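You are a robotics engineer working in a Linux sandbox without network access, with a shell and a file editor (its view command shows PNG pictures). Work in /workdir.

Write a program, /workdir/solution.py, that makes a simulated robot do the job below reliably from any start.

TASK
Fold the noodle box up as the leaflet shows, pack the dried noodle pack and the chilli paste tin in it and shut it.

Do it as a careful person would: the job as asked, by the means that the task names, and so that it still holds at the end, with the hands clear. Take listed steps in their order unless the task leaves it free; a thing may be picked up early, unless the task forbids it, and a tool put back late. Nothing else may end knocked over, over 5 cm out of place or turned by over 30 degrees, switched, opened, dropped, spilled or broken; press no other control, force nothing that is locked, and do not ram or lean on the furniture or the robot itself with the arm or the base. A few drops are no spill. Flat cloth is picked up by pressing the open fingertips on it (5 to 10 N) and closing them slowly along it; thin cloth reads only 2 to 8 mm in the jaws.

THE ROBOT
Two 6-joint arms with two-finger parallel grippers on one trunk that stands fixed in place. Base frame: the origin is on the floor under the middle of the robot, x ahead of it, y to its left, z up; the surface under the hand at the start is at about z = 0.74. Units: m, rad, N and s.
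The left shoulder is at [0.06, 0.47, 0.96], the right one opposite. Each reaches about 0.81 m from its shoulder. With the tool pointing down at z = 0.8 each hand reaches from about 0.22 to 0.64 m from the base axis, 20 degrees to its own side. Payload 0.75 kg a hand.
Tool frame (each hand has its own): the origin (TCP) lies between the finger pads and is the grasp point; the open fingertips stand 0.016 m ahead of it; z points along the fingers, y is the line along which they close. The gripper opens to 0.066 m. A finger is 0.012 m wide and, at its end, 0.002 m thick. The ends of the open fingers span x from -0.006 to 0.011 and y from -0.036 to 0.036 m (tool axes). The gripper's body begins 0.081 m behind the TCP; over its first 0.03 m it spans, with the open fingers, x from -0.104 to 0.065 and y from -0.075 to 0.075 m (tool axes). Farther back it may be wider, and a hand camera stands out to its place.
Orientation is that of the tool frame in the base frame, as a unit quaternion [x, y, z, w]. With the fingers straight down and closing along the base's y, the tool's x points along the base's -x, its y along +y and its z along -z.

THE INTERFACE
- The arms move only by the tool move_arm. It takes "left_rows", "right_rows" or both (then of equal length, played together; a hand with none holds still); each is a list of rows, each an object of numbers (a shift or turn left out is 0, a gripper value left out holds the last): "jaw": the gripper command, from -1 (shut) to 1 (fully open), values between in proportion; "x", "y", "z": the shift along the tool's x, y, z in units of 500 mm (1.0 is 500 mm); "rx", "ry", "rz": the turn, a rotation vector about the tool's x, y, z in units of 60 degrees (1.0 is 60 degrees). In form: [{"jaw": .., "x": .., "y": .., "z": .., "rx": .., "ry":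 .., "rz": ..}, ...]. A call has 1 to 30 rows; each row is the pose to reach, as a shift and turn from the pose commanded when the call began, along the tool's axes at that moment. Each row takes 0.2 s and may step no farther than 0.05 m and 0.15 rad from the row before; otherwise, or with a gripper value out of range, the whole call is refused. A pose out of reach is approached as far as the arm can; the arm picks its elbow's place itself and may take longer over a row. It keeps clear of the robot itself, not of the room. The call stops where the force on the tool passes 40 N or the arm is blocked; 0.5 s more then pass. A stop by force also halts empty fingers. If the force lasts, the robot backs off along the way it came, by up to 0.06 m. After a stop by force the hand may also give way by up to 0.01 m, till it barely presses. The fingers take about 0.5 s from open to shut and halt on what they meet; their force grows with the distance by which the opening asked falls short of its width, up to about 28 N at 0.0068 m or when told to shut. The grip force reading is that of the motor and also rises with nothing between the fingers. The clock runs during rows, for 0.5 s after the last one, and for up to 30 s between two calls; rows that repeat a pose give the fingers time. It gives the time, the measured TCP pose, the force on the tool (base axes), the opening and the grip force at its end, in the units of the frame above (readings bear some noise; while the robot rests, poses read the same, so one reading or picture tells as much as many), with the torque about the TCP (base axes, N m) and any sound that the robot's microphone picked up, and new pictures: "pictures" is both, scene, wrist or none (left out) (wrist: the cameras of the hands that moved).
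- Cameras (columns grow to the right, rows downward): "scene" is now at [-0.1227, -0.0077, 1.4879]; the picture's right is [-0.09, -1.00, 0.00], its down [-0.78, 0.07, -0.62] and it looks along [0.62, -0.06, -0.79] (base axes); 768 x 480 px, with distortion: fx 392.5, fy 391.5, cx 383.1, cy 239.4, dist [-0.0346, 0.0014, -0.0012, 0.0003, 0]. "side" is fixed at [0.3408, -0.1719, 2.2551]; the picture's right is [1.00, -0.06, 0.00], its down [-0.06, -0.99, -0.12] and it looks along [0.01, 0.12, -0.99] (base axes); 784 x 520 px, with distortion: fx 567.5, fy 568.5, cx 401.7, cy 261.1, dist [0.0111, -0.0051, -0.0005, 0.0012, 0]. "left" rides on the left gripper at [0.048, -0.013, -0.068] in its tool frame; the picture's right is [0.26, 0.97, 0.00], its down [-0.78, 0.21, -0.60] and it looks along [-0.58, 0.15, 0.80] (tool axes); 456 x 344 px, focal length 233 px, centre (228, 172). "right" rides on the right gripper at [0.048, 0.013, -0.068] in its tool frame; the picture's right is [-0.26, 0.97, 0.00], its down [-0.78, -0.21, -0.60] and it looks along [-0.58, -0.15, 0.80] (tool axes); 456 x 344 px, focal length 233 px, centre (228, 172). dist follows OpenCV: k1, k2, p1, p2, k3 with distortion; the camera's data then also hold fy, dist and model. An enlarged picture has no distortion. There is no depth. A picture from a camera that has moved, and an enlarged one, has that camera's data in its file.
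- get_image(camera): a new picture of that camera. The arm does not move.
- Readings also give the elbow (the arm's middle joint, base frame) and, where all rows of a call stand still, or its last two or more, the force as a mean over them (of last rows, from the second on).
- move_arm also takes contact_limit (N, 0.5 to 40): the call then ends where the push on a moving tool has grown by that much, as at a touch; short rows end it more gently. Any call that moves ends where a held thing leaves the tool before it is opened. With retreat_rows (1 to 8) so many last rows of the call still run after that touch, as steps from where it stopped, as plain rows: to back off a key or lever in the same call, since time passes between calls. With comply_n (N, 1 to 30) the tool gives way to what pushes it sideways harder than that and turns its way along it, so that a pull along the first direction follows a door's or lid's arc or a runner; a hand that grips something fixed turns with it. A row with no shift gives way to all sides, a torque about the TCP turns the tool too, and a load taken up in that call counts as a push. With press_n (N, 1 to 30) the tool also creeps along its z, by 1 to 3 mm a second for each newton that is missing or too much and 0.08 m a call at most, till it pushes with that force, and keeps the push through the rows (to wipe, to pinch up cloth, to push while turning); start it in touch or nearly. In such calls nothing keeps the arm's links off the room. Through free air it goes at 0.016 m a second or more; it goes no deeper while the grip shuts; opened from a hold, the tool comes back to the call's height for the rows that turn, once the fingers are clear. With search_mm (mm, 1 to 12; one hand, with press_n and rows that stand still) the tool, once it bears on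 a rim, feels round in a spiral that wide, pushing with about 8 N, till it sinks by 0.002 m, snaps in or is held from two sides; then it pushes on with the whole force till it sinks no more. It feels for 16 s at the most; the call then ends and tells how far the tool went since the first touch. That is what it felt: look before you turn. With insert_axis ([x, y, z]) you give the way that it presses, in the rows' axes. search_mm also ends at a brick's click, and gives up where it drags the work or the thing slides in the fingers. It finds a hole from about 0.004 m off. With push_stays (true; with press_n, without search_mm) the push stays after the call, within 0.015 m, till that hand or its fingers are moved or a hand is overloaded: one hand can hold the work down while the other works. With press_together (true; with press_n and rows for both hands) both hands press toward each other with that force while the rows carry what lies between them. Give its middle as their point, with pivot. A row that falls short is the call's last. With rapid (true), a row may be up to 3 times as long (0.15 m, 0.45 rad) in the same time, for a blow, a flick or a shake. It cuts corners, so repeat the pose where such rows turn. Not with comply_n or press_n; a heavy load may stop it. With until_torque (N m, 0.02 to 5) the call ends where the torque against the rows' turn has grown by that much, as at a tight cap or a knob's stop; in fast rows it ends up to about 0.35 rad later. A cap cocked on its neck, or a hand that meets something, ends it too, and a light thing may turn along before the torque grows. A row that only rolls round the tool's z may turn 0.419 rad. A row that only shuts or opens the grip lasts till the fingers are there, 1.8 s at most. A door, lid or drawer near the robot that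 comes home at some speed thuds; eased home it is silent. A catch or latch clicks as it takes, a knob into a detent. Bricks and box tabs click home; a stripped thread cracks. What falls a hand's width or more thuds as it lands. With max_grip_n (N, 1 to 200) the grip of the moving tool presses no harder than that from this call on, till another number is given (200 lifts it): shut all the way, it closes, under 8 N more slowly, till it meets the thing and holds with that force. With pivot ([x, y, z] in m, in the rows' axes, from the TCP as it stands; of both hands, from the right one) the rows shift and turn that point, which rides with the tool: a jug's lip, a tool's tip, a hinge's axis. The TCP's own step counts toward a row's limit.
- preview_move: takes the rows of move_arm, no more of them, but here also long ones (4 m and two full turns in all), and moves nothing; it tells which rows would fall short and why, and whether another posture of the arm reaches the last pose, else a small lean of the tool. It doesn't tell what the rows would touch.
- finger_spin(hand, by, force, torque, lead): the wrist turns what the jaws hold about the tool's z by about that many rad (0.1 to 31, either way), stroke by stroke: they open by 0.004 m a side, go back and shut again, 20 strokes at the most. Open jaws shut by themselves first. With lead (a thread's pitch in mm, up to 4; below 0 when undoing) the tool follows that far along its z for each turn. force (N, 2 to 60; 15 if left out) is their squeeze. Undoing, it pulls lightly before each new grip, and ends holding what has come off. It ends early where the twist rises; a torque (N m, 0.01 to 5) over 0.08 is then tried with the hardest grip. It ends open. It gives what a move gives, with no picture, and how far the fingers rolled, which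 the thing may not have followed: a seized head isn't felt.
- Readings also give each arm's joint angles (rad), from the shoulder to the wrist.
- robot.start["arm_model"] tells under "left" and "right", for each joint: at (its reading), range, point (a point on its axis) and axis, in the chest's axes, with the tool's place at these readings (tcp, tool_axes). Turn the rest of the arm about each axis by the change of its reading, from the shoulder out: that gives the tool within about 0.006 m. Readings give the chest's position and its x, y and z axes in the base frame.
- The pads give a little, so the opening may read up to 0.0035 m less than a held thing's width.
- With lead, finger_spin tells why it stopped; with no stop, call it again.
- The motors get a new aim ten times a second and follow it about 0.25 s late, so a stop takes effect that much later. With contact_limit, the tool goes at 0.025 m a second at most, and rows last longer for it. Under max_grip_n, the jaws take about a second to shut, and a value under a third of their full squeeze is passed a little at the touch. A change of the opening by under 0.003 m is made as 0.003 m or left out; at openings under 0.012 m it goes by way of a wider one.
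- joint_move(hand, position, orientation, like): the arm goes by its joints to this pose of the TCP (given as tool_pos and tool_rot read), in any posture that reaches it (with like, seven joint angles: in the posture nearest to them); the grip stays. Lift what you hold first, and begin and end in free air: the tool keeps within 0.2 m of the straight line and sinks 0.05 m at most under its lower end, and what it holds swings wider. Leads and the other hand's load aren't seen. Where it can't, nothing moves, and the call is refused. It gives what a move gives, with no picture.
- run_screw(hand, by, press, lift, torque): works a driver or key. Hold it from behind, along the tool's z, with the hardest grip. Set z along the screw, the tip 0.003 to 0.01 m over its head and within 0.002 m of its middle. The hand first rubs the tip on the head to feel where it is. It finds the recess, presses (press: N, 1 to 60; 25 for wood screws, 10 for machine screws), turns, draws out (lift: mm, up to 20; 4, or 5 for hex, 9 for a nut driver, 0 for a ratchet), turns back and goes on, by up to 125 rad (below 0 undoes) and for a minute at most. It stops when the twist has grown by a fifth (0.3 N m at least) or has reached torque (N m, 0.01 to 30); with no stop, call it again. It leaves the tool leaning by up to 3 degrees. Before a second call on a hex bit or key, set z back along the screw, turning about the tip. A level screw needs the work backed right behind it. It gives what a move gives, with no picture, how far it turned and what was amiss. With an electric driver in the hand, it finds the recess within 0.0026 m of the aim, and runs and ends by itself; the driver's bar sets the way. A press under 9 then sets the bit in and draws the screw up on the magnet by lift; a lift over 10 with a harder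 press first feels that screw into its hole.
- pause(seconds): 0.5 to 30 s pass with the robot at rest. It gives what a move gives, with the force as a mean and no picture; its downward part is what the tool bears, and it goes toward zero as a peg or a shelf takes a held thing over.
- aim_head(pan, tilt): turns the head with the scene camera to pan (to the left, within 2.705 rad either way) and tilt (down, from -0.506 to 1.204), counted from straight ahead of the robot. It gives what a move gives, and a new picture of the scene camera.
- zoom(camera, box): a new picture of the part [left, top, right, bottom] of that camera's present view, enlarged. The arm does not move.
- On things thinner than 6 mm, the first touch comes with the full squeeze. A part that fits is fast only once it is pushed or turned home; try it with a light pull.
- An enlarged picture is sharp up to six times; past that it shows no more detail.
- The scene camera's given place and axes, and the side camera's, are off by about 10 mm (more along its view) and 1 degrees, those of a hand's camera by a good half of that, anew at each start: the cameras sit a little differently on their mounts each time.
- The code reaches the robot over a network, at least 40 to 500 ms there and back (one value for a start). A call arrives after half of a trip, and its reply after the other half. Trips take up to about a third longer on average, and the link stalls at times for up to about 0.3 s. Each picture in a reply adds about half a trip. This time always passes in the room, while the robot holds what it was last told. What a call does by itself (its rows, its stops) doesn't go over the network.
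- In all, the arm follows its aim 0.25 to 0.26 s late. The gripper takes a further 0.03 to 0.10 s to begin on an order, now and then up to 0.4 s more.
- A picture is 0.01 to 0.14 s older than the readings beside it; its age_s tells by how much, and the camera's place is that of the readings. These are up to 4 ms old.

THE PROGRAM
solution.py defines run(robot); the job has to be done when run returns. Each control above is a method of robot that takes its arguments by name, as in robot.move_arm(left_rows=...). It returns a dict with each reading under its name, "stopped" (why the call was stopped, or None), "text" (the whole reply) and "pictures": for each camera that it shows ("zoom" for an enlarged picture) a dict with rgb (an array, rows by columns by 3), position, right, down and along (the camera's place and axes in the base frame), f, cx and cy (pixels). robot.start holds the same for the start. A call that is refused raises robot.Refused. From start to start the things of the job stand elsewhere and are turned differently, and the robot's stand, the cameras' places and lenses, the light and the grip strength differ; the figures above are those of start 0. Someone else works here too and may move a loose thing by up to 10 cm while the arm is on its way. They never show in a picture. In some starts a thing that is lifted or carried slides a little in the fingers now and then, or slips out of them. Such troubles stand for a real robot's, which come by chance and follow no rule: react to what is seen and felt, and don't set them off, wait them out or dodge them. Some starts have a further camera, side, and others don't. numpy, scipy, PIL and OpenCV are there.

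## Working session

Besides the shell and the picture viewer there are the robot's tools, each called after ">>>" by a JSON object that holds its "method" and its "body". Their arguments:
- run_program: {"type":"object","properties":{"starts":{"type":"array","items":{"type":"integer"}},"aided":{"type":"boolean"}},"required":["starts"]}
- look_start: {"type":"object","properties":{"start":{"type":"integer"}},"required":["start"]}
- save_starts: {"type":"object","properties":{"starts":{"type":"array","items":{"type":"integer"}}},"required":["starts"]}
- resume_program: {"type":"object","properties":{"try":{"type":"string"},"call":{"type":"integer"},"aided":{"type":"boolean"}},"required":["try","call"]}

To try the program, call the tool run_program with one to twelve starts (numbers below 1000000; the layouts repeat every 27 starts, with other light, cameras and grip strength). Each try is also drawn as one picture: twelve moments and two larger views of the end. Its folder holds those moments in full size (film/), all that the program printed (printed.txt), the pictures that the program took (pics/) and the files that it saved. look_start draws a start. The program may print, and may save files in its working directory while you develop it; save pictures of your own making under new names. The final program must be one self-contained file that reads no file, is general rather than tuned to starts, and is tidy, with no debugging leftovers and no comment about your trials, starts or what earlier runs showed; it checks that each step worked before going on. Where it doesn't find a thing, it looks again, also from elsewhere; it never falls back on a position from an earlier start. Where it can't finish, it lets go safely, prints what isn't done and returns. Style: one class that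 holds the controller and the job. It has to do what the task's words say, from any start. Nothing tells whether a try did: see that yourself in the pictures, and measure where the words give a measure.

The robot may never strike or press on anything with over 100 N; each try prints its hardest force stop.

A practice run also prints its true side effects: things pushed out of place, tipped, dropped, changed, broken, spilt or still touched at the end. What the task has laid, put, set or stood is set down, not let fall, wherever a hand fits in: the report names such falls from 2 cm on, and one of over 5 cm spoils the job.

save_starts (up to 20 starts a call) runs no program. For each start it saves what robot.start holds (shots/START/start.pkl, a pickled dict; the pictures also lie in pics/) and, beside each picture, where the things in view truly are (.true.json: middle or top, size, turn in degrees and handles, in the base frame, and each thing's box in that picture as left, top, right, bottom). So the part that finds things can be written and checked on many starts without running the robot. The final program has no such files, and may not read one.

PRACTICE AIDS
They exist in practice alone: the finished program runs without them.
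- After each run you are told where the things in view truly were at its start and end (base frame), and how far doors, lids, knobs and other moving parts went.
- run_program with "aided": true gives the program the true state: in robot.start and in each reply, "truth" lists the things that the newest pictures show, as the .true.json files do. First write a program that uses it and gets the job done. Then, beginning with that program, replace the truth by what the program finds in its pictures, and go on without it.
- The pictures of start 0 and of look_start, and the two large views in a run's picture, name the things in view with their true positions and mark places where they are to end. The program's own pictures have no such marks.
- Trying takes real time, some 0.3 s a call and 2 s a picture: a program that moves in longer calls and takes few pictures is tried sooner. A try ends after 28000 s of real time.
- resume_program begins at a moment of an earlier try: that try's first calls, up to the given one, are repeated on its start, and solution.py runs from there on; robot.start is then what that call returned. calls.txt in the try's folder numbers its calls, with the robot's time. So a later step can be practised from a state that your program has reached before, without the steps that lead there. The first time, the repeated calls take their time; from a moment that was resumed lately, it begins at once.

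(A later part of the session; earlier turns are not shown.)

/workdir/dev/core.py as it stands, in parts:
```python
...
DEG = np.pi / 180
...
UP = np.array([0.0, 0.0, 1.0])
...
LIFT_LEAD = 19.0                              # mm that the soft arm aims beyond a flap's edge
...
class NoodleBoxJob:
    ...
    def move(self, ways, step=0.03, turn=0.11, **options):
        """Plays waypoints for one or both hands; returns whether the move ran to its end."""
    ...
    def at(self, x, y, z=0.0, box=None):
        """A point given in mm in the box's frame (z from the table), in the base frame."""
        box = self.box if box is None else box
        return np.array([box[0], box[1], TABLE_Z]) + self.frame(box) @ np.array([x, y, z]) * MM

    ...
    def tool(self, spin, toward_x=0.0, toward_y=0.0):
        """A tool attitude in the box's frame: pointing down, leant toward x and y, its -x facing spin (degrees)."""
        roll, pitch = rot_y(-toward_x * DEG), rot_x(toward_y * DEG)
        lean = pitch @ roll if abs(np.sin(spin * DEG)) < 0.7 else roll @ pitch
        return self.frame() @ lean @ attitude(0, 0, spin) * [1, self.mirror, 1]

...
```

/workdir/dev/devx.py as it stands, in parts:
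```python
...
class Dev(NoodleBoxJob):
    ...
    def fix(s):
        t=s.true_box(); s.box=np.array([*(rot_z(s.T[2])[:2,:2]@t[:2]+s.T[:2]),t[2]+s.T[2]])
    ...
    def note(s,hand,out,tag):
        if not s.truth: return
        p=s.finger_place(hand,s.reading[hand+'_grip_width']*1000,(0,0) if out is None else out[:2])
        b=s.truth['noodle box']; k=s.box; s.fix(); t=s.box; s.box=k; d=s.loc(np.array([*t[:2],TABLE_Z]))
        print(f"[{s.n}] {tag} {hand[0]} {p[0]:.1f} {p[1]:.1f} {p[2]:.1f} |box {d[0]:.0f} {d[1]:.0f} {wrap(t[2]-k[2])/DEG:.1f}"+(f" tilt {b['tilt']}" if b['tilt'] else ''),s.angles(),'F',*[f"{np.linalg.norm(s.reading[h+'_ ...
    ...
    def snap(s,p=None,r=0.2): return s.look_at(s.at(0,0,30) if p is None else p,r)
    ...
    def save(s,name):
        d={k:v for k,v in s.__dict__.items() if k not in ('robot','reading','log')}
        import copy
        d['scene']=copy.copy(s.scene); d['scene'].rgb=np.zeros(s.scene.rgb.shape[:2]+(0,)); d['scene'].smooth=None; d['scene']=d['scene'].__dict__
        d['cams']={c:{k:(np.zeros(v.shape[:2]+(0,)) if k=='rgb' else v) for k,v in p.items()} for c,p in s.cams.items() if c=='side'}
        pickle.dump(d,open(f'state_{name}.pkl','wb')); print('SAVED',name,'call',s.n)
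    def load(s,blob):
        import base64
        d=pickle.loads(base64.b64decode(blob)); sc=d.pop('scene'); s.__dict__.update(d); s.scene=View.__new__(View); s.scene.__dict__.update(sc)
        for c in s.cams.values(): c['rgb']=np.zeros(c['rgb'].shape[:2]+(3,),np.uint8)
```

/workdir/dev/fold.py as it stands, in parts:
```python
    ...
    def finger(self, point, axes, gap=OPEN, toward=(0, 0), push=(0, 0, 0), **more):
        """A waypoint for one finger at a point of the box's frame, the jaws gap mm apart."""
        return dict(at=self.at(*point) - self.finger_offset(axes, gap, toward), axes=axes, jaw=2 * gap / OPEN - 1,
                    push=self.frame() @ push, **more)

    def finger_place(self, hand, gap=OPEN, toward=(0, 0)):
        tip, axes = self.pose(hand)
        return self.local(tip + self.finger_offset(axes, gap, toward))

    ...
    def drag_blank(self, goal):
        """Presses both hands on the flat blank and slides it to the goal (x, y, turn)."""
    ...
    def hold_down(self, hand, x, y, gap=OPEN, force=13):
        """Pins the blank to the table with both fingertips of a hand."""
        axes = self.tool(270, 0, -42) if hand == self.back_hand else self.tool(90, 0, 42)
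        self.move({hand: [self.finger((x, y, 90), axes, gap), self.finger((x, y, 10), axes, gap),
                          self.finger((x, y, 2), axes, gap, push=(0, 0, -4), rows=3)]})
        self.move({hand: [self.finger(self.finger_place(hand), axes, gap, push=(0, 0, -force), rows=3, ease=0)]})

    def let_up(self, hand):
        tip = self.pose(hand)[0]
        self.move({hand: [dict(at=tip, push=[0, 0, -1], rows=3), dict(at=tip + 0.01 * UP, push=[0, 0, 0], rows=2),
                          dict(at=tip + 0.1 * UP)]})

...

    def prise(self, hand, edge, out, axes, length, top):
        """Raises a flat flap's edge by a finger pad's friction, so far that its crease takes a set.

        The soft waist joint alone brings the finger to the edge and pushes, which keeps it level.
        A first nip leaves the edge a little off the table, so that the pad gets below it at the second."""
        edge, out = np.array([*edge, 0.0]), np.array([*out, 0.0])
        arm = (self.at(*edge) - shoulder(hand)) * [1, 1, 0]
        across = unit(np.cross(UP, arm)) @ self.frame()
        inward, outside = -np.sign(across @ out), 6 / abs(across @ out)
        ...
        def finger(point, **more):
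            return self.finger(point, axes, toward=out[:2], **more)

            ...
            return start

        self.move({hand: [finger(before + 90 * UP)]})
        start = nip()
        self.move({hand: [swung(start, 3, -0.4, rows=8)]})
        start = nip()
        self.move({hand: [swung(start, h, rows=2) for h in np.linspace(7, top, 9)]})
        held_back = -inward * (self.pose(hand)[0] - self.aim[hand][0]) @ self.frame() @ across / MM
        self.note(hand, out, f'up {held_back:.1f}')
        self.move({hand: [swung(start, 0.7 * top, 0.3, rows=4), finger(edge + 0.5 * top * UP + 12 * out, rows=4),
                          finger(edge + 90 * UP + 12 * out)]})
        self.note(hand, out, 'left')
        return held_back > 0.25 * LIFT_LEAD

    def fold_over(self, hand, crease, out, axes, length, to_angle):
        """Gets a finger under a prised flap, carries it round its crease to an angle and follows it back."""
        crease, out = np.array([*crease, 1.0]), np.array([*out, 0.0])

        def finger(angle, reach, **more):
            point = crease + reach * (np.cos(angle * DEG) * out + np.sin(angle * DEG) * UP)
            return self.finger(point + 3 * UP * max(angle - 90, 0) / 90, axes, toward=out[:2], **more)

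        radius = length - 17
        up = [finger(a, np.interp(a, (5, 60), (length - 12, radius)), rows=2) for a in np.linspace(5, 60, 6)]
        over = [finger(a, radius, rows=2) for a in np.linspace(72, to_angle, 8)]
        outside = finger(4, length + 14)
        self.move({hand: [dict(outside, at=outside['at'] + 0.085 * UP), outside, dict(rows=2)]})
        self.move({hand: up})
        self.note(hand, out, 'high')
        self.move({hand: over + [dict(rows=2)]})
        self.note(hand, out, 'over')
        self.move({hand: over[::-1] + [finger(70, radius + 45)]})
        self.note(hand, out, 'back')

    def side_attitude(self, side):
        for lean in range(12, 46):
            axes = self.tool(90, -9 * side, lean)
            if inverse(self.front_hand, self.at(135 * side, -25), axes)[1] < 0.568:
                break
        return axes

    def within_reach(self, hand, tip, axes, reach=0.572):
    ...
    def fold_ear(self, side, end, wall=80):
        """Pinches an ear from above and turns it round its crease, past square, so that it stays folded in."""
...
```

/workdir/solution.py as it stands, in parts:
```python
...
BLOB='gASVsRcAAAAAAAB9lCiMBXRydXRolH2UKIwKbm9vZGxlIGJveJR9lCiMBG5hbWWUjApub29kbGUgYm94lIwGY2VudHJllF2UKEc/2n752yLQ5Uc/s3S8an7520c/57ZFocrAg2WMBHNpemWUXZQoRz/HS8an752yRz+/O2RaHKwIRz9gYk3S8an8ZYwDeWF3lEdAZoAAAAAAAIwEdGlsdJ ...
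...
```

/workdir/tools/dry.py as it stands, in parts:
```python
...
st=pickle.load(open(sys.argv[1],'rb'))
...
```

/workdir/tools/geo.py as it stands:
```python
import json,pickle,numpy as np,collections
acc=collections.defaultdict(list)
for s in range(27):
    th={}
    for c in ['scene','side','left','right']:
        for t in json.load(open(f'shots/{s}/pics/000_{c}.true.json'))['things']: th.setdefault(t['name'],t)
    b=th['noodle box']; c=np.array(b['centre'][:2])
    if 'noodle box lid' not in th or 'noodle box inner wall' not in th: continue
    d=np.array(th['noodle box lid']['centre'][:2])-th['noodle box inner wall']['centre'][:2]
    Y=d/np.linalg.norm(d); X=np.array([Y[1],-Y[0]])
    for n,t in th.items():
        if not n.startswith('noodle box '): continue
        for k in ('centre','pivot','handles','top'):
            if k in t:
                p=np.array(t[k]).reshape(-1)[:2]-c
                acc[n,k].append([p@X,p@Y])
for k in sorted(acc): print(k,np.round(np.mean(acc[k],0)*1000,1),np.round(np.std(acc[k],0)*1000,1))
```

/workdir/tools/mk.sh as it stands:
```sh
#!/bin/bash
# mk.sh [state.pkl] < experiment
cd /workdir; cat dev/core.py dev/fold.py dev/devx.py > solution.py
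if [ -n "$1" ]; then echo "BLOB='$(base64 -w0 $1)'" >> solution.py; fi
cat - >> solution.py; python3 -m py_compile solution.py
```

```bash
cd /workdir; cat runs/029_start6/printed.txt | head -70; ls runs/029_start6 runs/029_start6/pics | head -60; cat tools/sheet.py; cat tools/dry.py; cat dev/geo.py
```

```text
[20] hold |l 129.7 -94.3 107.6 e 1.2 0.3 1.3 F -4 5 -2 |r -20.5 -26.0 5.4 e -0.0 -0.3 -0.3 F -6 -9 18 |box 0 -1 -0.2 
[22] land l 160.7 -27.2 2.1 |box -1 -0 0.0  F 13 20
[23] met l 151.5 -32.7 2.5 |box -1 -0 0.0  F 6 19
[24] flip l 151.5 -35.0 2.2 |box -1 -0 0.0  F 8 19
[25] off l 151.2 -35.3 5.7 |box -1 -0 0.0 S+=3.4 F 7 20
[27] land l 157.6 -25.8 2.1 |box -1 -0 0.0 S+=1.1 F 12 18
[28] met l 150.8 -29.4 2.3 |box -1 -0 -0.1 S+=1.2 F 7 19
[29] flip l 151.1 -32.0 2.5 |box -1 -0 -0.1 S+=1.3 F 9 18
[30] off l 150.4 -31.8 5.0 |box -1 -0 -0.1 S+=3.7 F 9 18
[31] up 0.2 l 126.1 -38.3 34.6 |box -1 -0 -0.1 S+=2.3 F 6 19
[32] left l 164.5 -27.8 89.0 |box -2 -0 -0.1 S+=2.3 F 5 19
[34] land l 160.8 -28.8 1.8 |box 1 0 -0.3 S+=2.3 F 23 18
[35] met l 151.8 -34.0 2.0 |box -0 1 -0.3 S+=2.3 F 7 18
[36] flip l 151.7 -36.5 2.1 |box -0 1 -0.3 S+=2.4 F 8 18
[37] off l 151.4 -36.4 5.1 |box -0 1 -0.3 S+=5 F 8 18
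[39] land l 157.4 -26.9 2.0 |box -0 1 -0.3 S+=5 F 16 18
[40] met l 151.0 -30.2 2.5 |box -0 1 -0.3 S+=5 F 7 17
[41] flip l 150.5 -31.8 2.5 |box -0 1 -0.3 S+=6 F 10 19
[42] off l 150.3 -31.9 4.6 |box -0 1 -0.6 S+=8 F 9 18
[43] up 12.1 l 136.0 -33.5 36.0 |box -1 1 -0.6 S+=41 F 6 18
[44] left l 165.9 -30.7 93.2 |box -1 1 -0.6 S+=17 F 4 19
[47] land l -159.5 -38.7 2.6 |box 0 0 0.0 S+=17 F 19 17
[48] met l -152.9 -27.7 2.9 |box 1 0 0.0 S+=17 F 3 19
[49] flip l -152.7 -27.6 3.2 |box 1 0 0.0 S+=17 F 13 19
[50] off l -152.4 -27.9 7.2 |box 1 0 0.0 S-=3.8 S+=17 F 13 18
[52] land l -160.3 -38.8 2.9 |box 1 0 0.0 S+=17 F 17 17
[53] met l -152.6 -26.6 2.7 |box 1 0 -0.3 S+=17 F 11 20
[54] flip l -152.2 -26.5 3.2 |box 1 0 -0.3 S-=0.9 S+=17 F 19 19
[55] off l -152.1 -26.4 5.3 |box 1 0 -0.3 S-=2.8 S+=17 F 12 19
[56] up 13.2 l -143.6 -25.2 34.3 |box 2 0 -0.3 S-=31 S+=17 F 17 20
[57] left l -164.6 -28.2 89.5 |box 2 0 -0.3 S-=9 S+=17 F 6 18
SAVED prised call 60
[62] high l -121.7 -35.8 41.4 |box 4 -2 1.2 S-=55 S+=17 F 13 19
[63] over l -56.5 -31.6 22.9 |box 4 -2 1.2 S-=148 S+=17 F-=-10 F 9 18
[64] back l -121.0 -29.1 84.4 |box 4 -2 1.2 S-=79 S+=17 F-=-3.0 B-=-1.4 F 5 19
[66] high l 118.0 -27.6 39.8 |box -1 1 0.0 S-=79 S+=60 F-=-3.0 B-=-1.4 F 5 18
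[67] over l 49.1 -27.0 17.9 |box -1 1 0.0 S-=79 S+=160 F-=-3.0 F+=-30 B-=-1.4 B+=-16 F 18 19
[68] back l 120.9 -29.7 86.6 |box -1 1 -0.2 S-=79 S+=160 F-=-3.0 F+=-58 B-=-1.4 B+=-16 F 9 19
SAVED sides call 69
[71] pinched l 100.0 -88.9 43.5 |box 0 0 0.0 S-=79 S+=153 F-=-3.0 F+=-42 B-=-1.4 B+=-5 F 7 21
[72] turned l 80.5 -32.6 42.5 |box 0 0 0.0 S-=79 S+=153 F-=-2.9 F+=-40 B-=-1.3 B+=-5 F 10 19
[73] ear l 60.7 -62.0 100.4 |box 0 0 0.0 S-=79 S+=153 F-=-2.9 F+=-39 B-=-1.3 B+=-4.8 F 4 19
[73] ear |l 60.6 -62.0 100.4 e -1.5 -0.6 0.4 F -1 -0 -4 |r 0.1 90.3 6.1 e 0.8 -0.4 0.3 F 2 1 19 |box 0 0 0.0 S-=79 S+=153 F-=-2.9 F+=-39 B-=-1.3 B+=-4.8
[75] pinched l -98.6 -89.9 48.7 |box 0 0 0.0 S-=85 S+=152 F-=-2.9 F+=-38 B-=-1.3 B+=-4.2 F 8 20
[76] turned l -80.6 -25.1 49.0 |box -2 -0 -0.4 S-=91 S+=95 F-=158 F+=-32 B-=-1.3 B+=-2.4 F 10 19
[77] ear l -61.7 -62.8 97.8 |box -2 -0 -0.4 S-=80 S+=95 F-=81 F+=-32 B-=-1.3 B+=-2.4 F 4 20
[77] ear |l -61.6 -62.9 97.8 e 0.5 -1.5 -2.2 F -1 0 -4 |r -0.5 90.8 5.6 e 0.2 0.1 -0.1 F 1 2 20 |box -2 -0 -0.4 S-=80 S+=95 F-=81 F+=-32 B-=-1.3 B+=-2.4
SAVED fears call 78
runs/029_start6:
calls.txt
film
film.png
pics
printed.txt
solution.py
state_fears.pkl
state_prised.pkl
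state_sides.pkl

runs/029_start6/pics:
096_zoom.json
096_zoom.png
103_zoom.json
103_zoom.png
108_zoom.json
108_zoom.png
import sys,glob,cv2,numpy as np,os
# sheet.py [run] [cols] [width] [first] [last] [pattern]
a=sys.argv[1:]
run=sorted(glob.glob('/workdir/runs/*'))[-1] if not a or a[0]=='-' else glob.glob(f'/workdir/runs/{a[0]}*')[0]
cols=int(a[1]) if len(a)>1 else 3; W=int(a[2]) if len(a)>2 else 520
lo=int(a[3]) if len(a)>3 else 1; hi=int(a[4]) if len(a)>4 else 9999; pat=a[5] if len(a)>5 else ''
F=[f for f in sorted(glob.glob(run+'/pics/*.png')) if lo<=int(os.path.basename(f).split('_')[0])<=hi and pat in f]
I=[]
for f in F:
    im=cv2.imread(f); im=(255*(im/255.)**0.75).astype(np.uint8)
    H=W*5//8; k=min(W/im.shape[1],H/im.shape[0]); r=cv2.resize(im,None,fx=k,fy=k,interpolation=cv2.INTER_AREA)
    o=np.zeros((H,W,3),np.uint8); o[:r.shape[0],:r.shape[1]]=r[:H,:W]
    cv2.putText(o,os.path.basename(f)[:-4],(4,16),0,0.5,(0,255,255),1); I.append(o)
while len(I)%cols: I.append(I[0]*0)
cv2.imwrite('/workdir/tmp/sheet.jpg',np.vstack([np.hstack(I[i:i+cols]) for i in range(0,len(I),cols)]),[1,88]); print(run,len(F))
"""dry.py state.pkl : plays solution.py on an ideal robot and reports reach and clearance."""
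import traceback,sys,pickle,importlib.util; sys.path.insert(0,'/workdir/dev')
from geo import *
sp=importlib.util.spec_from_file_location('sol','/workdir/solution.py'); M=importlib.util.module_from_spec(sp); sp.loader.exec_module(M)
st=pickle.load(open(sys.argv[1],'rb'))
class Fake:
    def __init__(s):
        s.P={h:st['sent'][h] for h in HANDS}; s.jaw=dict(st['jaw']); s.n=st['n']; s.start=s.rep(); s.last=''
    def rep(s):
        r={'stopped':None,'text':'','clock':0}
        for h,(t,R) in s.P.items():
            r[h+'_tool_pos']=t-R@TIP; r[h+'_tool_rot']=Rotation.from_matrix(R).as_quat(); r[h+'_contact_force']=np.zeros(3); r[h+'_grip_width']=(s.jaw[h]+1)*0.033; r[h+'_grasp_force']=0
        return r
    def check(s):
        A={h:arm(h,*s.P[h],s.jaw[h]) for h in HANDS}; g=gap(A['left'],A['right']); o={}
        if g[0]<0.02: o['arms']=(g[0],f'{g[0]*1000:.0f} {g[1]}/{g[2]}')
        for h in HANDS:
            l=limits(h,*s.P[h]); p=plate(A[h]); w=low(A[h])
            if l: o[h]=(0,' '.join(l))
            if p[0]<0.012: o[h+' plate']=(p[0],f'{p[0]*1000:.0f} {p[1]}')
            if w[0]<0.005: o[h+' table']=(w[0],f'{w[0]*1000:.0f} {w[1]}')
        return o
    def move_arm(s,left_rows=None,right_rows=None,**k):
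        s.n+=1; S=dict(s.P); R={'left':left_rows,'right':right_rows}; W={}
        for i in range(len(left_rows or right_rows)):
            for h,rows in R.items():
                if rows:
                    r=rows[i]; t,A=S[h]; B=A@from_vector(np.array([r['rx'],r['ry'],r['rz']])*60*DEG)
                    s.P[h]=(t-A@TIP+A@[r['x'],r['y'],r['z']]*0.5+B@TIP,B); s.jaw[h]=r['jaw']
            for a,b in s.check().items():
                if a not in W or b[0]<=W[a][0]: W[a]=b
        t='; '.join(f'{a}: {b[1]}' for a,b in W.items())
        if t and t!=s.last: print('!!',s.n,[f.name for f in traceback.extract_stack() if f.filename.endswith('solution.py')][1:-3][-2:],t)
        s.last=t
        return s.rep()
    def joint_move(s,hand,position,orientation,like=None):
        s.n+=1; R=Rotation.from_quat(orientation).as_matrix(); s.P[hand]=(np.array(position)+R@TIP,R); o=s.check()
        if o: print('!! jump',s.n,o)
        return s.rep()
    def pause(s,**k): s.n+=1; return s.rep()
M.Dev.snap=M.Dev.side=lambda *a,**k:None
if '-v' not in sys.argv: M.print=lambda *a,**k:None
M.Dev.save=lambda *a:None
M.Dev.fix=lambda *a:None
M.Dev.pose=lambda s,h:s.aim[h] if h in s.aim else s.read_pose(h)
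M.LIFT_LEAD=-1e-6
M.run(Fake())
"""Offline clearance model of the arms, and a drawing tool."""
import sys; sys.path.insert(0,'/workdir/dev')
from core import *
from scipy.spatial import ConvexHull
import itertools
def bx(x,y,z): return np.array(list(itertools.product(x,y,z)),float)
def ring(r,z,n=8): return np.array([[r*np.cos(a),r*np.sin(a),z] for a in (np.arange(n)+.5)*2*np.pi/n])
class Part:
    def __init__(s,name,v):
        s.name=name; s.v=np.array(v,float)*MM; h=ConvexHull(s.v); s.eq=np.unique(h.equations.round(6),axis=0); s.tri=h.simplices; s.n=h.equations[:,:3]
        e={tuple(sorted(p)) for t in h.simplices for p in itertools.combinations(t,2)}
        s.p=np.vstack([s.v]+[np.linspace(s.v[a],s.v[b],2+int(np.linalg.norm(s.v[a]-s.v[b])/0.012))[1:-1] for a,b in e])
        s.c=s.v.mean(0); s.r=np.linalg.norm(s.v-s.c,axis=1).max()
def finger(k): return Part('finger',np.vstack([bx((-3,8),(0,2*k),[0]),bx((-22,20),(8*k,25*k),[-57]),bx((-28,28),(8*k,26*k),[-70]),bx((-20,20),(8*k,26*k),[-92])]))
F={1:finger(1),-1:finger(-1)}
BODY=[Part('rail',bx((-24,24),(-76,76),(-92,-118))),Part('motor',bx((-40,18),(-24,24),(-102,-152))),Part('d405',np.vstack([bx([-40],(-24,24),(-128,-152)),bx([-64],(-26,26),(-128,-157)),bx([-104],(-26,26),(-110,-140))])),Part('wrist',np.vstack([ring(36,-150),ring(36,-235)]))]
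CAM={h:Part('cam',bx((42,65),(-13*SIDE[h]-12,-13*SIDE[h]+12),(-88,-111))) for h in HANDS}
FORE=[Part('fore',np.vstack([ring(32,10),ring(52,-50),ring(52,-110)])),Part('fore2',np.vstack([ring(35,-110),ring(35,-320)]))]
PLATE=Part('plate',bx((-300,180),(-600,600),(600,830)))
def arm(hand,tip,axes,jaw):
    q,st=inverse(hand,tip,axes); o=tip-axes@[TIP[0],0,0]; g=(jaw+1)*0.0165
    P=[(F[k],o+axes[:,1]*g*k,axes) for k in (1,-1)]+[(p,o,axes) for p in BODY+[CAM[hand]]]
    m=-SIDE[hand]; up=rot_z(m*q[0])@rot_y(q[1]); fore=up@rot_y(q[2]-np.pi/2)@rot_y(np.pi/2); w=tip-axes@WRIST_TO_TIP
    return P+[(p,w,fore) for p in FORE]
def sd(A,pts):
    p,o,R=A; l=(pts-o)@R; return (l@p.eq[:,:3].T+p.eq[:,3]).max(1).min()
def gap(As,Bs):
    best=(0.2,'','')
    for A in As:
        for B in Bs:
            if np.linalg.norm(A[1]+A[2]@A[0].c-B[1]-B[2]@B[0].c)-A[0].r-B[0].r>best[0]: continue
            d=min(sd(A,B[0].p@B[2].T+B[1]),sd(B,A[0].p@A[2].T+A[1]))
            if d<best[0]: best=(d,A[0].name,B[0].name)
    return best
def low(As): return min(((A[0].v@A[2].T+A[1])[:,2].min()-TABLE_Z,A[0].name) for A in As if A[0].name!='finger')
def plate(As): return min((sd((PLATE,np.zeros(3),np.eye(3)),A[0].p@A[2].T+A[1]),A[0].name) for A in As)
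def frames(ang):
    T={}
    for n,(par,pt,ax,_) in PANELS.items():
        if par is None: T[n]=(np.eye(3),np.zeros(3)); continue
        R=rot(ax,ang.get(n,0)*DEG); c=np.array([*pt,1.0]); Rp,tp=T[par]; T[n]=(Rp@R,Rp@(c-R@c)+tp)
    return T
PP={n:Part(n,[(x,y,z) for x,y in v[3] for z in (0,2)]) for n,v in PANELS.items()}
def boxparts(box,ang):
    Rb=rot_z(box[2]); ob=np.array([box[0],box[1],TABLE_Z])
    return [(PP[n],ob+Rb@t*MM,Rb@R) for n,(R,t) in frames(ang).items()]
def limits(hand,tip,axes):
    q,st=inverse(hand,tip,axes); o=[]
    if st>0.592: o.append(f'stretch {st:.3f}')
    if q[1]>1.2: o.append(f'q2 {q[1]:.2f}')
    if q[4]<0.2: o.append(f'q5 {q[4]:.2f}')
    if q[4]>2.15: o.append(f'q5 {q[4]:.2f}')
    if abs(q[5])>3.0: o.append(f'q6 {q[5]:.2f}')
    if abs(q[3])>2.2: o.append(f'q4 {q[3]:.2f}')
    return o
def draw(parts,centre,az,el,size=420,span=0.5,label=''):
    d=-np.array([np.cos(el*DEG)*np.cos(az*DEG),np.cos(el*DEG)*np.sin(az*DEG),np.sin(el*DEG)]); r=unit(np.cross(d,UP)); u=np.cross(d,r)
    im=np.full((size,size,3),235,np.uint8); Z=np.full((size,size),9.0); yy,xx=np.mgrid[:size,:size]
    for (p,o,R),col in parts:
        W=p.v@R.T+o-centre; V=np.stack([W@r,W@u],1)/span*size+size/2; D=W@d
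        for t,n in zip(p.tri,p.n@R.T):
            if n@d>-1e-4: continue
            m=np.zeros((size,size),np.uint8); cv2.fillConvexPoly(m,np.round(V[t]).astype(np.int32),1); k=m>0
            if not k.any(): continue
            try: c=np.linalg.solve(np.c_[V[t],np.ones(3)],D[t])
            except Exception: continue
            z=np.clip(c[0]*xx[k]+c[1]*yy[k]+c[2],D[t].min(),D[t].max()); ok=z<Z[k]; iy,ix=yy[k][ok],xx[k][ok]; Z[iy,ix]=z[ok]
            im[iy,ix]=np.array(col)*(0.55+0.45*abs(n@unit(-d+0.6*r-0.7*u)))
    cv2.putText(im,label,(4,14),0,0.45,(0,0,160)); return im
def scene(box,ang,hands):
    P=[(b,(110,170,215)) for b in boxparts(box,ang)]
    for h,a in hands.items(): P+=[(x,(200,130,110) if h=='left' else (110,190,120)) for x in arm(h,*a)]
    return P
```

View /workdir/start0/pics/000_scene.png

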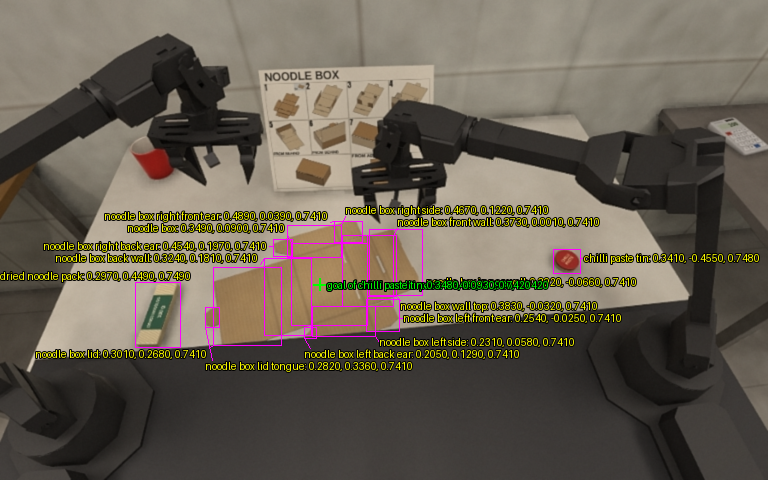

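```bash
cd /workdir; python3 - <<'E'
s=open('dev/fold.py').read()
old=s[s.index("        radius = length - 17\n"):s.index("    def side_attitude")]
new='''        radius = length - 17
        up = [finger(a, np.interp(a, (5, 60), (length - 12, radius)), rows=2) for a in np.linspace(5, 60, 6)]
        over = [finger(a, radius, rows=2) for a in np.linspace(72, to_angle - 8, 6)]
        outside = finger(4, length + 14)
        self.move({hand: [dict(outside, at=outside['at'] + 0.085 * UP), outside, dict(rows=2)]})
        self.move({hand: up + over + [dict(rows=2)]})
        aim = to_angle - 8
        for _ in range(4):
            place = self.finger_place(hand, toward=out[:2]) - crease
            short = to_angle - np.arctan2(place[2], place @ out) / DEG
            self.note(hand, out, f'over {to_angle - short:.0f}')
            if short < 2.5:
                break
            aim += min(0.8 * short, 12)
            self.move({hand: [finger(aim, radius, rows=3), dict(rows=2)]})
        self.move({hand: over[::-1] + [finger(70, radius + 45)]})
        self.note(hand, out, 'back')

'''
s=s.replace(old,new)
open('dev/fold.py','w').write(s)
E
cat > tmp/e.py <<'E'
def run(robot):
    s=Dev(robot); s.load(BLOB); s.fix()
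    A,B=s.front_hand,s.back_hand
    for side in (-1,1):
        s.fold_over(A,(91*side,-30),(side,0),s.side_attitude(side),62,146); s.fix()
    s.snap(); s.save('sides')
    for side in (1,-1):
        s.fold_ear(side,-1); s.fix()
    s.snap(); s.save('fears')
    s.let_up(B); s.fix()
    s.drag_blank(np.array([s.box[0],0.0,np.pi])); s.st('dragged'); s.fix()
    s.hold_down(A,0,-92); s.fix(); s.save('drag2')
    for side in (1,-1):
        s.fold_ear(side,1); s.fix()
    s.snap(); s.save('bears')
E
tools/mk.sh runs/029_start6/state_prised.pkl < tmp/e.py; python3 tools/dry.py runs/029_start6/state_prised.pkl
```

```text
!! 71 ['fold_ear'] arms: 15 d405/d405
!! 72 ['fold_ear'] arms: 13 d405/d405
!! 83 ['fold_ear'] arms: 18 d405/d405
!! 84 ['fold_ear'] arms: 19 d405/d405
```

>>> {"method": "resume_program", "body": {"try": "029_start6", "call": 60, "aided": true}}

```text
start 6: the program ran to its end; ended at 273 s after 33 calls; force stops 0; side effects: noodle box front is still touched; picture: runs/030_start6/film.png
truly, at the start (base frame, m): noodle box middle [0.42, -0.045, 0.741], turned 170.0 degrees; dried noodle pack middle [0.367, 0.402, 0.749], turned 80.0 degrees; noodle box inside top [0.419, -0.047, 0.742], turned 170.0 degrees; chilli paste tin middle [0.459, -0.44, 0.748], turned -48.0 degrees; noodle box right front ear middle [0.314, 0.061, 0.741], turned to -0.0 degrees (shut 90.0, open 0.0); noodle box lid middle [0.389, -0.226, 0.741], turned to 0.0 degrees (shut 90.0, open 0.0); noodle box front wall middle [0.435, 0.046, 0.741], turned to -0.0 degrees (shut 90.0, open 0.0); noodle box wall top middle [0.441, 0.081, 0.741], turned to -0.0 degrees (shut 90.0, open 0.0); noodle box inner wall middle [0.447, 0.115, 0.741], turned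 to -0.0 degrees (shut 90.0, open 0.0); noodle box right side middle [0.299, -0.024, 0.741], turned to 0.0 degrees (shut 90.0, open 0.0); noodle box lid tongue middle [0.377, -0.296, 0.741], turned to 0.0 degrees (shut 90.0, open 0.0); noodle box back wall middle [0.404, -0.137, 0.741], turned to -0.0 degrees (shut 90.0, open 0.0); noodle box right back ear middle [0.28, -0.097, 0.741], turned to 0.0 degrees (shut 90.0, open 0.0); noodle box left back ear middle [0.535, -0.14, 0.741], turned to 0.0 degrees (shut 90.0, open 0.0); noodle box left front ear middle [0.554, 0.02, 0.741], turned to -0.0 degrees (shut 90.0, open 0.0); noodle box left side middle [0.54, -0.065, 0.741], turned to 0.0 degrees (shut 90.0, open 0.0)
truly, at the end (base frame, m): noodle box middle [0.418, 0.001, 0.741], turned 180.0 degrees; dried noodle pack middle [0.367, 0.402, 0.749], turned 80.0 degrees; noodle box inside top [0.418, -0.002, 0.742], turned 180.0 degrees; chilli paste tin middle [0.459, -0.44, 0.748], turned -48.0 degrees; noodle box front wall middle [0.418, 0.093, 0.741], turned to 0.0 degrees (shut 90.0, open 0.0); noodle box wall top middle [0.418, 0.128, 0.741], turned to 1.0 degrees (shut 90.0, open 0.0); noodle box inner wall middle [0.418, 0.163, 0.742], turned to -0.1 degrees (shut 90.0, open 0.0); noodle box left back ear middle [0.501, -0.062, 0.781], turned to 76.2 degrees (shut 90.0, open 0.0); noodle box left front ear middle [0.488, 0.064, 0.776], turned to 80.0 degrees (shut 90.0, open 0.0); noodle box right front ear middle [0.349, 0.064, 0.775], turned to 81.2 degrees (shut 90.0, open 0.0); noodle box left side middle [0.515, 0.001, 0.772], turned to 79.3 degrees (shut 90.0, open 0.0); noodle box back wall middle [0.418, -0.093, 0.741], turned to -0.1 degrees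 (shut 90.0, open 0.0); noodle box right side middle [0.322, 0.001, 0.772], turned to 81.5 degrees (shut 90.0, open 0.0); noodle box right back ear middle [0.336, -0.062, 0.781], turned to 75.0 degrees (shut 90.0, open 0.0); noodle box lid middle [0.418, -0.183, 0.741], turned to 0.0 degrees (shut 90.0, open 0.0); noodle box lid tongue middle [0.418, -0.254, 0.741], turned to 1.0 degrees (shut 90.0, open 0.0)
truly, parts that move: noodle box right front ear turns from 90 (shut) to 0 (open) degrees: -0 at the start, -9.9 to 157.4 on the way, 81.2 at the end; noodle box lid turns from 90 (shut) to 0 (open) degrees: 0 at the start, -0.1 to 0.1 on the way, 0 at the end; noodle box front wall turns from 90 (shut) to 0 (open) degrees: -0 at the start, -0.1 to 0.1 on the way, 0 at the end; noodle box wall top turns from 90 (shut) to 0 (open) degrees: -0 at the start, -0 to 1.1 on the way, 1 at the end; noodle box inner wall turns from 90 (shut) to 0 (open) degrees: -0 at the start, -0.1 to -0 on the way, -0.1 at the end; noodle box right side turns from 90 (shut) to 0 (open) degrees: 0 at the start, 0 to 146.4 on the way, 81.5 at the end; noodle box lid tongue turns from 90 (shut) to 0 (open) degrees: 0 at the start, 0 to 1.1 on the way, 1 at the end; noodle box back wall turns from 90 (shut) to 0 (open) degrees: -0 at the start, -0.1 to 0.1 on the way, -0.1 at the end
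[62] over 133 l -59.8 -33.2 34.6 |box 4 -2 1.2 S-=132 S+=17 F 11 20
[63] over 140 l -56.6 -32.3 30.3 |box 4 -2 1.2 S-=140 S+=17 F-=-1.4 F 5 18
[64] over 144 l -55.5 -32.1 26.5 |box 4 -2 1.2 S-=144 S+=17 F-=-6 F 5 19
[65] back l -123.4 -29.2 85.5 |box 4 -2 1.2 S-=79 S+=17 F-=-1.1 F 6 19
[67] over 133 l 59.8 -27.6 34.0 |box -1 1 0.0 S-=79 S+=135 F-=-1.1 F 9 19
[68] over 142 l 55.1 -27.3 28.9 |box -1 1 0.0 S-=79 S+=144 F-=-1.1 F+=-5 F 8 19
[69] over 145 l 53.8 -27.3 27.3 |box -1 1 0.0 S-=79 S+=146 F-=-1.1 F+=-10 F 9 18
[70] back l 121.8 -30.4 84.5 |box -1 1 0.0 S-=79 S+=81 F-=-1.1 F+=-1.1 F 9 20
SAVED sides call 71
[73] pinched l 91.9 -89.5 48.6 |box 0 0 0.0 S-=79 S+=89 F-=-1.1 F 11 19
[74] turned l 79.3 -29.0 49.1 |box 0 0 0.0 S-=79 S+=90 F-=-1.1 F+=157 F 11 18
[75] ear l 61.6 -62.4 100.5 |box 0 0 0.0 S-=79 S+=82 F-=-1.1 F+=82 F 5 19
[76] pinched l -97.3 -87.6 47.7 |box 0 0 -0.3 S-=86 S+=82 F-=-2.5 F+=82 F 8 18
[77] turned l -78.9 -27.3 48.0 |box -1 -0 -0.3 S-=90 S+=82 F-=155 F+=82 F 8 19
[78] ear l -61.0 -64.4 98.7 |box -1 -0 -0.3 S-=79 S+=81 F-=80 F+=82 F 5 19
SAVED fears call 79
drag [array([-4.0438, -4.4047]), array([-1.2404,  3.2066])]
drag [array([-3.7445, -3.0961]), array([-1.3685,  4.6263])]
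[84] dragged |l 39.3 -121.4 102.3 e -0.2 -1.3 -1.4 F -0 1 -4 |r 41.7 174.8 100.5 e 0.7 1.4 -1.1 F -1 0 -5 |box -3 -4 0.1 S-=78 S+=81 F-=80 F+=81 WT=1.0 TG=1.1
SAVED drag2 call 86
[87] pinched r 94.8 81.9 44.4 |box 2 1 -0.6 S-=78 S+=88 F-=80 F+=81 WT=1.0 TG=1.1 F 19 5
[88] turned r 79.7 40.0 44.3 |box 1 -0 -0.3 S-=78 S+=89 F-=80 F+=81 B+=144 WT=1.0 TG=1.1 F 19 7
[89] ear r 70.8 59.7 97.3 |box 1 -0 -0.3 S-=78 S+=82 F-=80 F+=81 B+=75 WT=1.0 TG=1.1 F 19 5
[90] pinched r -96.5 84.1 46.7 |box -4 -2 1.6 S-=92 S+=82 F-=80 F+=81 B-=0.8 B+=75 WT=1.0 TG=1.0 F 19 16
[91] turned r -80.1 38.6 46.5 |box 0 0 0.0 S-=91 S+=82 F-=80 F+=81 B-=149 B+=75 WT=1.0 TG=1.0 F 17 6
[92] ear r -62.5 62.3 96.5 |box -1 -1 0.3 S-=79 S+=82 F-=80 F+=81 B-=76 B+=75 WT=1.0 TG=1.0 F 19 5
SAVED bears call 93
```

```bash
cd /workdir; python3 tools/sheet.py - 3 520
```

```text
/workdir/runs/030_start6 3
```

View /workdir/tmp/sheet.jpg

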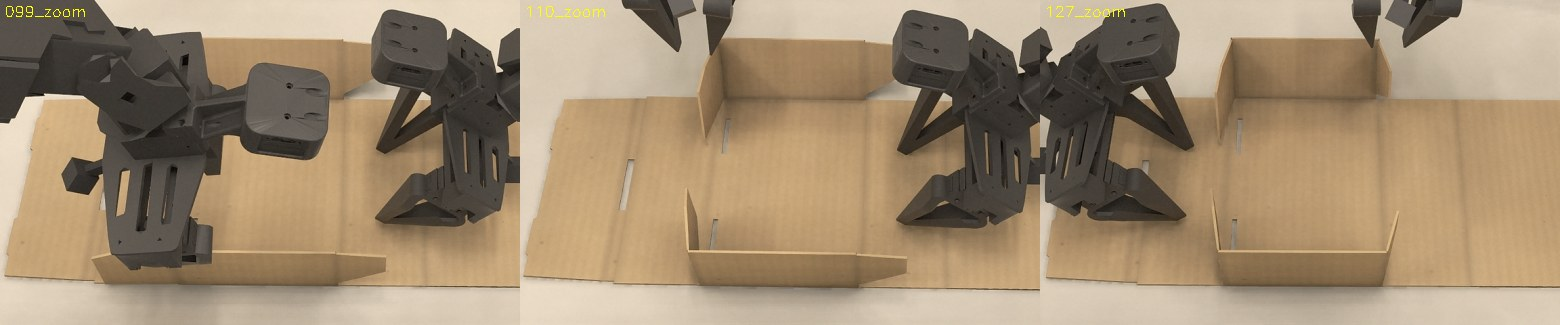

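```bash
cd /workdir; python3 - <<'E'
s=open('dev/fold.py').read()
s=s.replace("def prise(self, hand, edge, out, axes, length, top):","def prise(self, hand, edge, out, axes, length, top, stay=False):")
s=s.replace("""        self.note(hand, out, f'up {held_back:.1f}')
""","""        self.note(hand, out, f'up {held_back:.1f}')
        if stay and held_back > 0.25 * LIFT_LEAD:
            return True
""")
s+='''
    def roll_front(self, x=0):
        """Pushes the raised front over its ears with one finger; the other one follows outside and they squeeze it home."""
        hand = self.front_hand

        def inner(y, z, gap, lean=0, **more):
            return self.finger((x, y, z), self.tool(180, -12, lean), gap, (0, 1), **more)

        self.move({hand: [inner(-175, 150, 40, 10), inner(-175, 75, 40, 10), inner(-130, 75, 40, 10),
                          inner(-100, 94, 40, 10, rows=4), inner(-64, 103, 40, 10, rows=4), dict(rows=2)]})
        self.note(hand, (0, 1), 'upright')
        for angle in (20, 45, 70, 90, 105, 120, 135):
            y, z = -57 + 40 * np.sin(angle * DEG), 65 + 40 * np.cos(angle * DEG)
            self.move({hand: [inner(y, z, np.interp(angle, (45, 90, 105, 135), (40, 56, 52, 38)),
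                                    np.interp(angle, (20, 90), (10, 3)), rows=4)]})
            self.note(hand, (0, 1), f'roll {angle}')
            if angle in (45, 90, 135):
                self.snap(self.at(0, -40, 60), 0.16)
        self.move({hand: [inner(-38, 26, 27, 3, rows=4)]})
        self.note(hand, (0, 1), 'low')
        self.move({hand: [inner(-48, 22, 18, 3, rows=4)]})
        self.note(hand, (0, 1), 'lower')
        self.move({hand: [inner(-57, 22, 0, 3, rows=4), dict(rows=3)]})
        self.note(hand, (0, 1), f"squeezed {self.reading[hand + '_grip_width']}")
'''
open('dev/fold.py','w').write(s)
E
cat > tmp/e.py <<'E'
def run(robot):
    s=Dev(robot); s.load(BLOB); s.fix()
    A,B=s.front_hand,s.back_hand
    s.let_up(A); s.move({A:[s.finger((-10,-200,120),s.tool(180,-12,9),toward=(0,-1))]})
    s.hold_down(B,20,92); s.fix(); s.save('held')
    axes=s.tool(180,-12,9)
    for k in range(3):
        ok=s.prise(A,(-10,-191.7),(0,-1),axes,115,45,True)
        if ok: break
        s.fix()
    else: return
    f=lambda y,z,**m: s.finger((0,y,z),axes,toward=(0,-1),**m)
    for y,z in ((-158,62),(-130,84),(-95,98),(-62,103)):
        s.move({A:[f(y,z,rows=5)]}); s.note(A,(0,-1),'carry')
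    s.move({A:[f(-95,98),f(-130,84),f(-175,84),f(-175,150)]}); s.note(A,(0,-1),'free'); s.fix(); s.snap(); s.save('raised')
    s.roll_front()
    s.snap(); s.save('rolled')
E
tools/mk.sh runs/030_start6/state_bears.pkl < tmp/e.py; python3 tools/dry.py runs/030_start6/state_bears.pkl
```

```text
(no output)
```

>>> {"method": "resume_program", "body": {"try": "030_start6", "call": 93, "aided": true}}

```text
start 6: the program ran to its end; ended at 371 s after 48 calls; force stops 0; side effects: noodle box back is still touched; picture: runs/031_start6/film.png
truly, at the start (base frame, m): noodle box middle [0.42, -0.045, 0.741], turned 170.0 degrees; dried noodle pack middle [0.367, 0.402, 0.749], turned 80.0 degrees; noodle box inside top [0.419, -0.047, 0.742], turned 170.0 degrees; chilli paste tin middle [0.459, -0.44, 0.748], turned -48.0 degrees; noodle box right front ear middle [0.314, 0.061, 0.741], turned to -0.0 degrees (shut 90.0, open 0.0); noodle box lid middle [0.389, -0.226, 0.741], turned to 0.0 degrees (shut 90.0, open 0.0); noodle box front wall middle [0.435, 0.046, 0.741], turned to -0.0 degrees (shut 90.0, open 0.0); noodle box wall top middle [0.441, 0.081, 0.741], turned to -0.0 degrees (shut 90.0, open 0.0); noodle box inner wall middle [0.447, 0.115, 0.741], turned to -0.0 degrees (shut 90.0, open 0.0); noodle box right side middle [0.299, -0.024, 0.741], turned to 0.0 degrees (shut 90.0, open 0.0); noodle box lid tongue middle [0.377, -0.296, 0.741], turned to 0.0 degrees (shut 90.0, open 0.0); noodle box back wall middle [0.404, -0.137, 0.741], turned to -0.0 degrees (shut 90.0, open 0.0); noodle box right back ear middle [0.28, -0.097, 0.741], turned to 0.0 degrees (shut 90.0, open 0.0); noodle box left back ear middle [0.535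, -0.14, 0.741], turned to 0.0 degrees (shut 90.0, open 0.0); noodle box left front ear middle [0.554, 0.02, 0.741], turned to -0.0 degrees (shut 90.0, open 0.0); noodle box left side middle [0.54, -0.065, 0.741], turned to 0.0 degrees (shut 90.0, open 0.0)
truly, at the end (base frame, m): noodle box middle [0.419, 0.0, 0.741], turned 180.0 degrees; dried noodle pack middle [0.367, 0.402, 0.749], turned 80.0 degrees; noodle box inside top [0.419, -0.002, 0.742], turned 180.0 degrees; chilli paste tin middle [0.459, -0.44, 0.748], turned -48.0 degrees; noodle box back wall middle [0.418, -0.093, 0.741], turned to 0.0 degrees (shut 90.0, open 0.0); noodle box front wall middle [0.419, 0.093, 0.741], turned to -0.1 degrees (shut 90.0, open 0.0); noodle box left front ear middle [0.489, 0.064, 0.776], turned to 79.8 degrees (shut 90.0, open 0.0); noodle box right front ear middle [0.35, 0.064, 0.775], turned to 81.0 degrees (shut 90.0, open 0.0); noodle box wall top middle [0.419, 0.127, 0.744], turned to 40.7 degrees (shut 90.0, open 0.0); noodle box right back ear middle [0.337, -0.062, 0.781], turned to 74.9 degrees (shut 90.0, open 0.0); noodle box lid middle [0.418, -0.184, 0.741], turned to 0.1 degrees (shut 90.0, open 0.0); noodle box inner wall middle [0.419, 0.153, 0.766], turned to -1.0 degrees (shut 90.0, open 0.0); noodle box left back ear middle [0.501, -0.063, 0.781], turned to 76.1 degrees (shut 90.0, open 0.0); noodle box left side middle [0.515, 0.0, 0.772], turned to 79.2 degrees (shut 90.0, open 0.0); noodle box right side middle [0.323, 0.001, 0.772], turned to 81.4 degrees (shut 90.0, open 0.0); noodle box lid tongue middle [0.418, -0.254, 0.741], turned to 0.9 degrees (shut 90.0, open 0.0)
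truly, parts that move: noodle box right front ear turns from 90 (shut) to 0 (open) degrees: -0 at the start, -9.9 to 157.4 on the way, 81 at the end; noodle box lid turns from 90 (shut) to 0 (open) degrees: 0 at the start, 0 to 0.1 on the way, 0.1 at the end; noodle box front wall turns from 90 (shut) to 0 (open) degrees: -0 at the start, -0.1 to 13.7 on the way, -0.1 at the end; noodle box wall top turns from 90 (shut) to 0 (open) degrees: -0 at the start, -0 to 74.6 on the way, 40.7 at the end; noodle box inner wall turns from 90 (shut) to 0 (open) degrees: -0 at the start, -1.1 to 14.2 on the way, -1 at the end; noodle box right side turns from 90 (shut) to 0 (open) degrees: 0 at the start, 0 to 146.4 on the way, 81.4 at the end; noodle box lid tongue turns from 90 (shut) to 0 (open) degrees: 0 at the start, 0 to 1.1 on the way, 0.9 at the end; noodle box back wall turns from 90 (shut) to 0 (open) degrees: -0 at the start, -0.1 to 6.7 on the way, 0 at the end
4] off l -3.5 -189.7 4.8 |box 1 0 0.0 S-=79 S+=81 F-=80 F+=81 B-=76 B+=75 FW=1.6 WT=1.0 IW=1.1 TG=1.0 F 7 20
[116] land l -16.8 -196.4 2.4 |box 0 0 0.0 S-=79 S+=81 F-=80 F+=81 B-=76 B+=75 WT=1.0 IW=1.1 TG=1.0 F 10 18
[117] met l -11.2 -189.2 2.5 |box 1 0 0.0 S-=79 S+=81 F-=80 F+=81 B-=76 B+=75 WT=1.0 IW=1.1 TG=1.0 F 6 20
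[118] flip l -10.0 -189.1 2.7 |box 1 0 0.0 S-=79 S+=81 F-=80 F+=81 B-=76 B+=75 FW=0.8 WT=1.0 IW=1.1 TG=1.0 F 8 21
[119] off l -8.7 -188.9 5.1 |box 1 0 0.0 S-=79 S+=81 F-=80 F+=81 B-=76 B+=75 FW=1.9 WT=1.0 IW=1.1 TG=1.0 F 7 21
[120] up 14.4 l -9.3 -176.9 47.7 |box -0 1 -0.3 S-=79 S+=81 F-=80 F+=81 B-=76 B+=75 FW=10 WT=13 IW=12 TG=1.0 F 6 21
[121] carry l -8.9 -166.5 62.1 |box -0 1 -0.3 S-=79 S+=81 F-=80 F+=81 B-=76 B+=75 FW=14 WT=20 IW=14 TG=1.0 F 4 21
[122] carry l -6.4 -135.7 84.8 |box -0 1 -0.3 tilt 2 S-=79 S+=81 F-=80 F+=81 B-=76 B+=75 FW=14 WT=48 IW=14 BW=2.2 TG=1.0 F 10 20
[123] carry l -5.9 -99.9 99.1 |box -0 1 0.0 tilt 7 S-=79 S+=81 F-=80 F+=81 B-=76 B+=75 FW=14 WT=75 IW=13 BW=7 TG=1.0 F 9 21
[124] carry l -0.4 -62.6 104.8 |box -0 1 -0.3 S-=79 S+=81 F-=80 F+=81 B-=76 B+=75 WT=41 IW=-1.1 TG=1.0 F 10 21
[125] free l -2.9 -173.0 150.1 |box -0 1 -0.3 S-=79 S+=81 F-=80 F+=81 B-=76 B+=75 WT=41 IW=-1.1 TG=1.0 F 5 20
SAVED raised call 126
[127] upright l -1.0 -64.4 103.6 |box 0 0 0.0 S-=79 S+=81 F-=80 F+=81 B-=76 B+=75 WT=41 IW=-1.1 TG=1.0 F 6 20
[128] roll 20 l -0.7 -42.7 103.2 |box 0 0 0.0 S-=79 S+=81 F-=80 F+=81 B-=76 B+=75 WT=41 IW=-1.1 TG=1.0 F 9 21
[129] roll 45 l -1.8 -29.0 94.6 |box 0 0 0.0 S-=79 S+=81 F-=80 F+=81 B-=76 B+=75 WT=41 IW=-1.1 TG=1.0 F 9 21
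[131] roll 70 l -1.2 -20.1 80.2 |box 0 0 0.0 S-=79 S+=81 F-=80 F+=81 B-=76 B+=75 WT=41 IW=-1.1 TG=1.0 F 10 20
[132] roll 90 l -1.2 -17.5 66.4 |box 0 0 0.0 S-=79 S+=81 F-=80 F+=81 B-=76 B+=75 WT=41 IW=-1.1 TG=1.0 F 8 20
[134] roll 105 l -1.0 -19.4 55.7 |box 0 0 0.0 S-=79 S+=81 F-=80 F+=81 B-=76 B+=75 WT=41 IW=-1.1 TG=1.0 F 3 21
[135] roll 120 l -0.8 -23.6 45.1 |box 0 0 0.0 S-=79 S+=81 F-=80 F+=81 B-=76 B+=75 WT=41 IW=-1.1 TG=1.0 F 3 20
[136] roll 135 l -0.9 -28.5 37.0 |box 0 0 0.0 S-=79 S+=81 F-=80 F+=81 B-=76 B+=75 WT=41 IW=-1.1 TG=1.0 F 3 21
[138] low l -1.2 -38.1 26.2 |box 0 0 0.0 S-=79 S+=81 F-=80 F+=81 B-=76 B+=75 WT=41 IW=-1.1 TG=0.9 F 2 20
[139] lower l 1.3 -49.4 19.3 |box 0 0 0.0 S-=79 S+=81 F-=80 F+=81 B-=76 B+=75 WT=41 IW=-1.1 TG=0.9 F 13 20
[140] squeezed 0.0 l 1.2 -59.4 20.3 |box 0 0 0.0 S-=79 S+=81 F-=80 F+=81 B-=76 B+=75 WT=41 IW=-1.0 TG=0.9 F 5 21
SAVED rolled call 141
```

```bash
cd /workdir; head -12 runs/031_start6/printed.txt | sed 's/S-=79 S+=81 F-=80 F+=81 B-=76 B+=75//'; python3 tools/sheet.py - 3 520
```

```text
SAVED held call 97
[99] land l -15.2 -199.6 2.3 |box 0 0 0.0 S-=79 S+=82 F-=80 F+=81 B-=76 B+=75 WT=1.0 TG=1.0 F 17 18
[100] met l -7.6 -190.2 2.4 |box 0 0 0.0 S-=79 S+=82 F-=80 F+=81 B-=76 B+=75 WT=1.0 TG=1.0 F 5 20
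[101] flip l -4.4 -190.3 2.5 |box 0 0 0.3 S-=79 S+=82 F-=80 F+=81 B-=76 B+=75 WT=1.0 TG=1.0 F 6 20
[102] off l -4.9 -190.1 3.6 |box 0 0 0.3 S-=79 S+=82 F-=80 F+=81 B-=76 B+=75 WT=1.0 TG=1.0 F 6 20
[104] land l -16.3 -197.7 2.1 |box 0 0 0.3 S-=79 S+=82 F-=80 F+=81 B-=76 B+=75 WT=1.0 TG=1.0 F 12 17
[105] met l -11.0 -189.7 2.2 |box 0 0 0.3  WT=0.9 TG=1.0 F 6 19
[106] flip l -7.7 -189.7 2.1 |box 0 0 0.3  WT=0.9 TG=1.0 F 7 20
[107] off l -7.1 -189.5 4.3 |box -1 -0 0.3  WT=0.9 TG=1.0 F 9 20
[108] up 1.7 l -1.3 -168.7 47.8 |box -1 -0 0.3  WT=1.0 IW=1.1 TG=1.0 F 6 20
[109] left l -8.2 -204.2 89.9 |box -1 -0 0.3  WT=1.0 IW=1.1 TG=1.0 F 5 20
[111] land l -12.3 -198.1 2.2 |box 0 0 0.0  WT=1.0 IW=1.1 TG=1.0 F 14 19
/workdir/runs/031_start6 6
```

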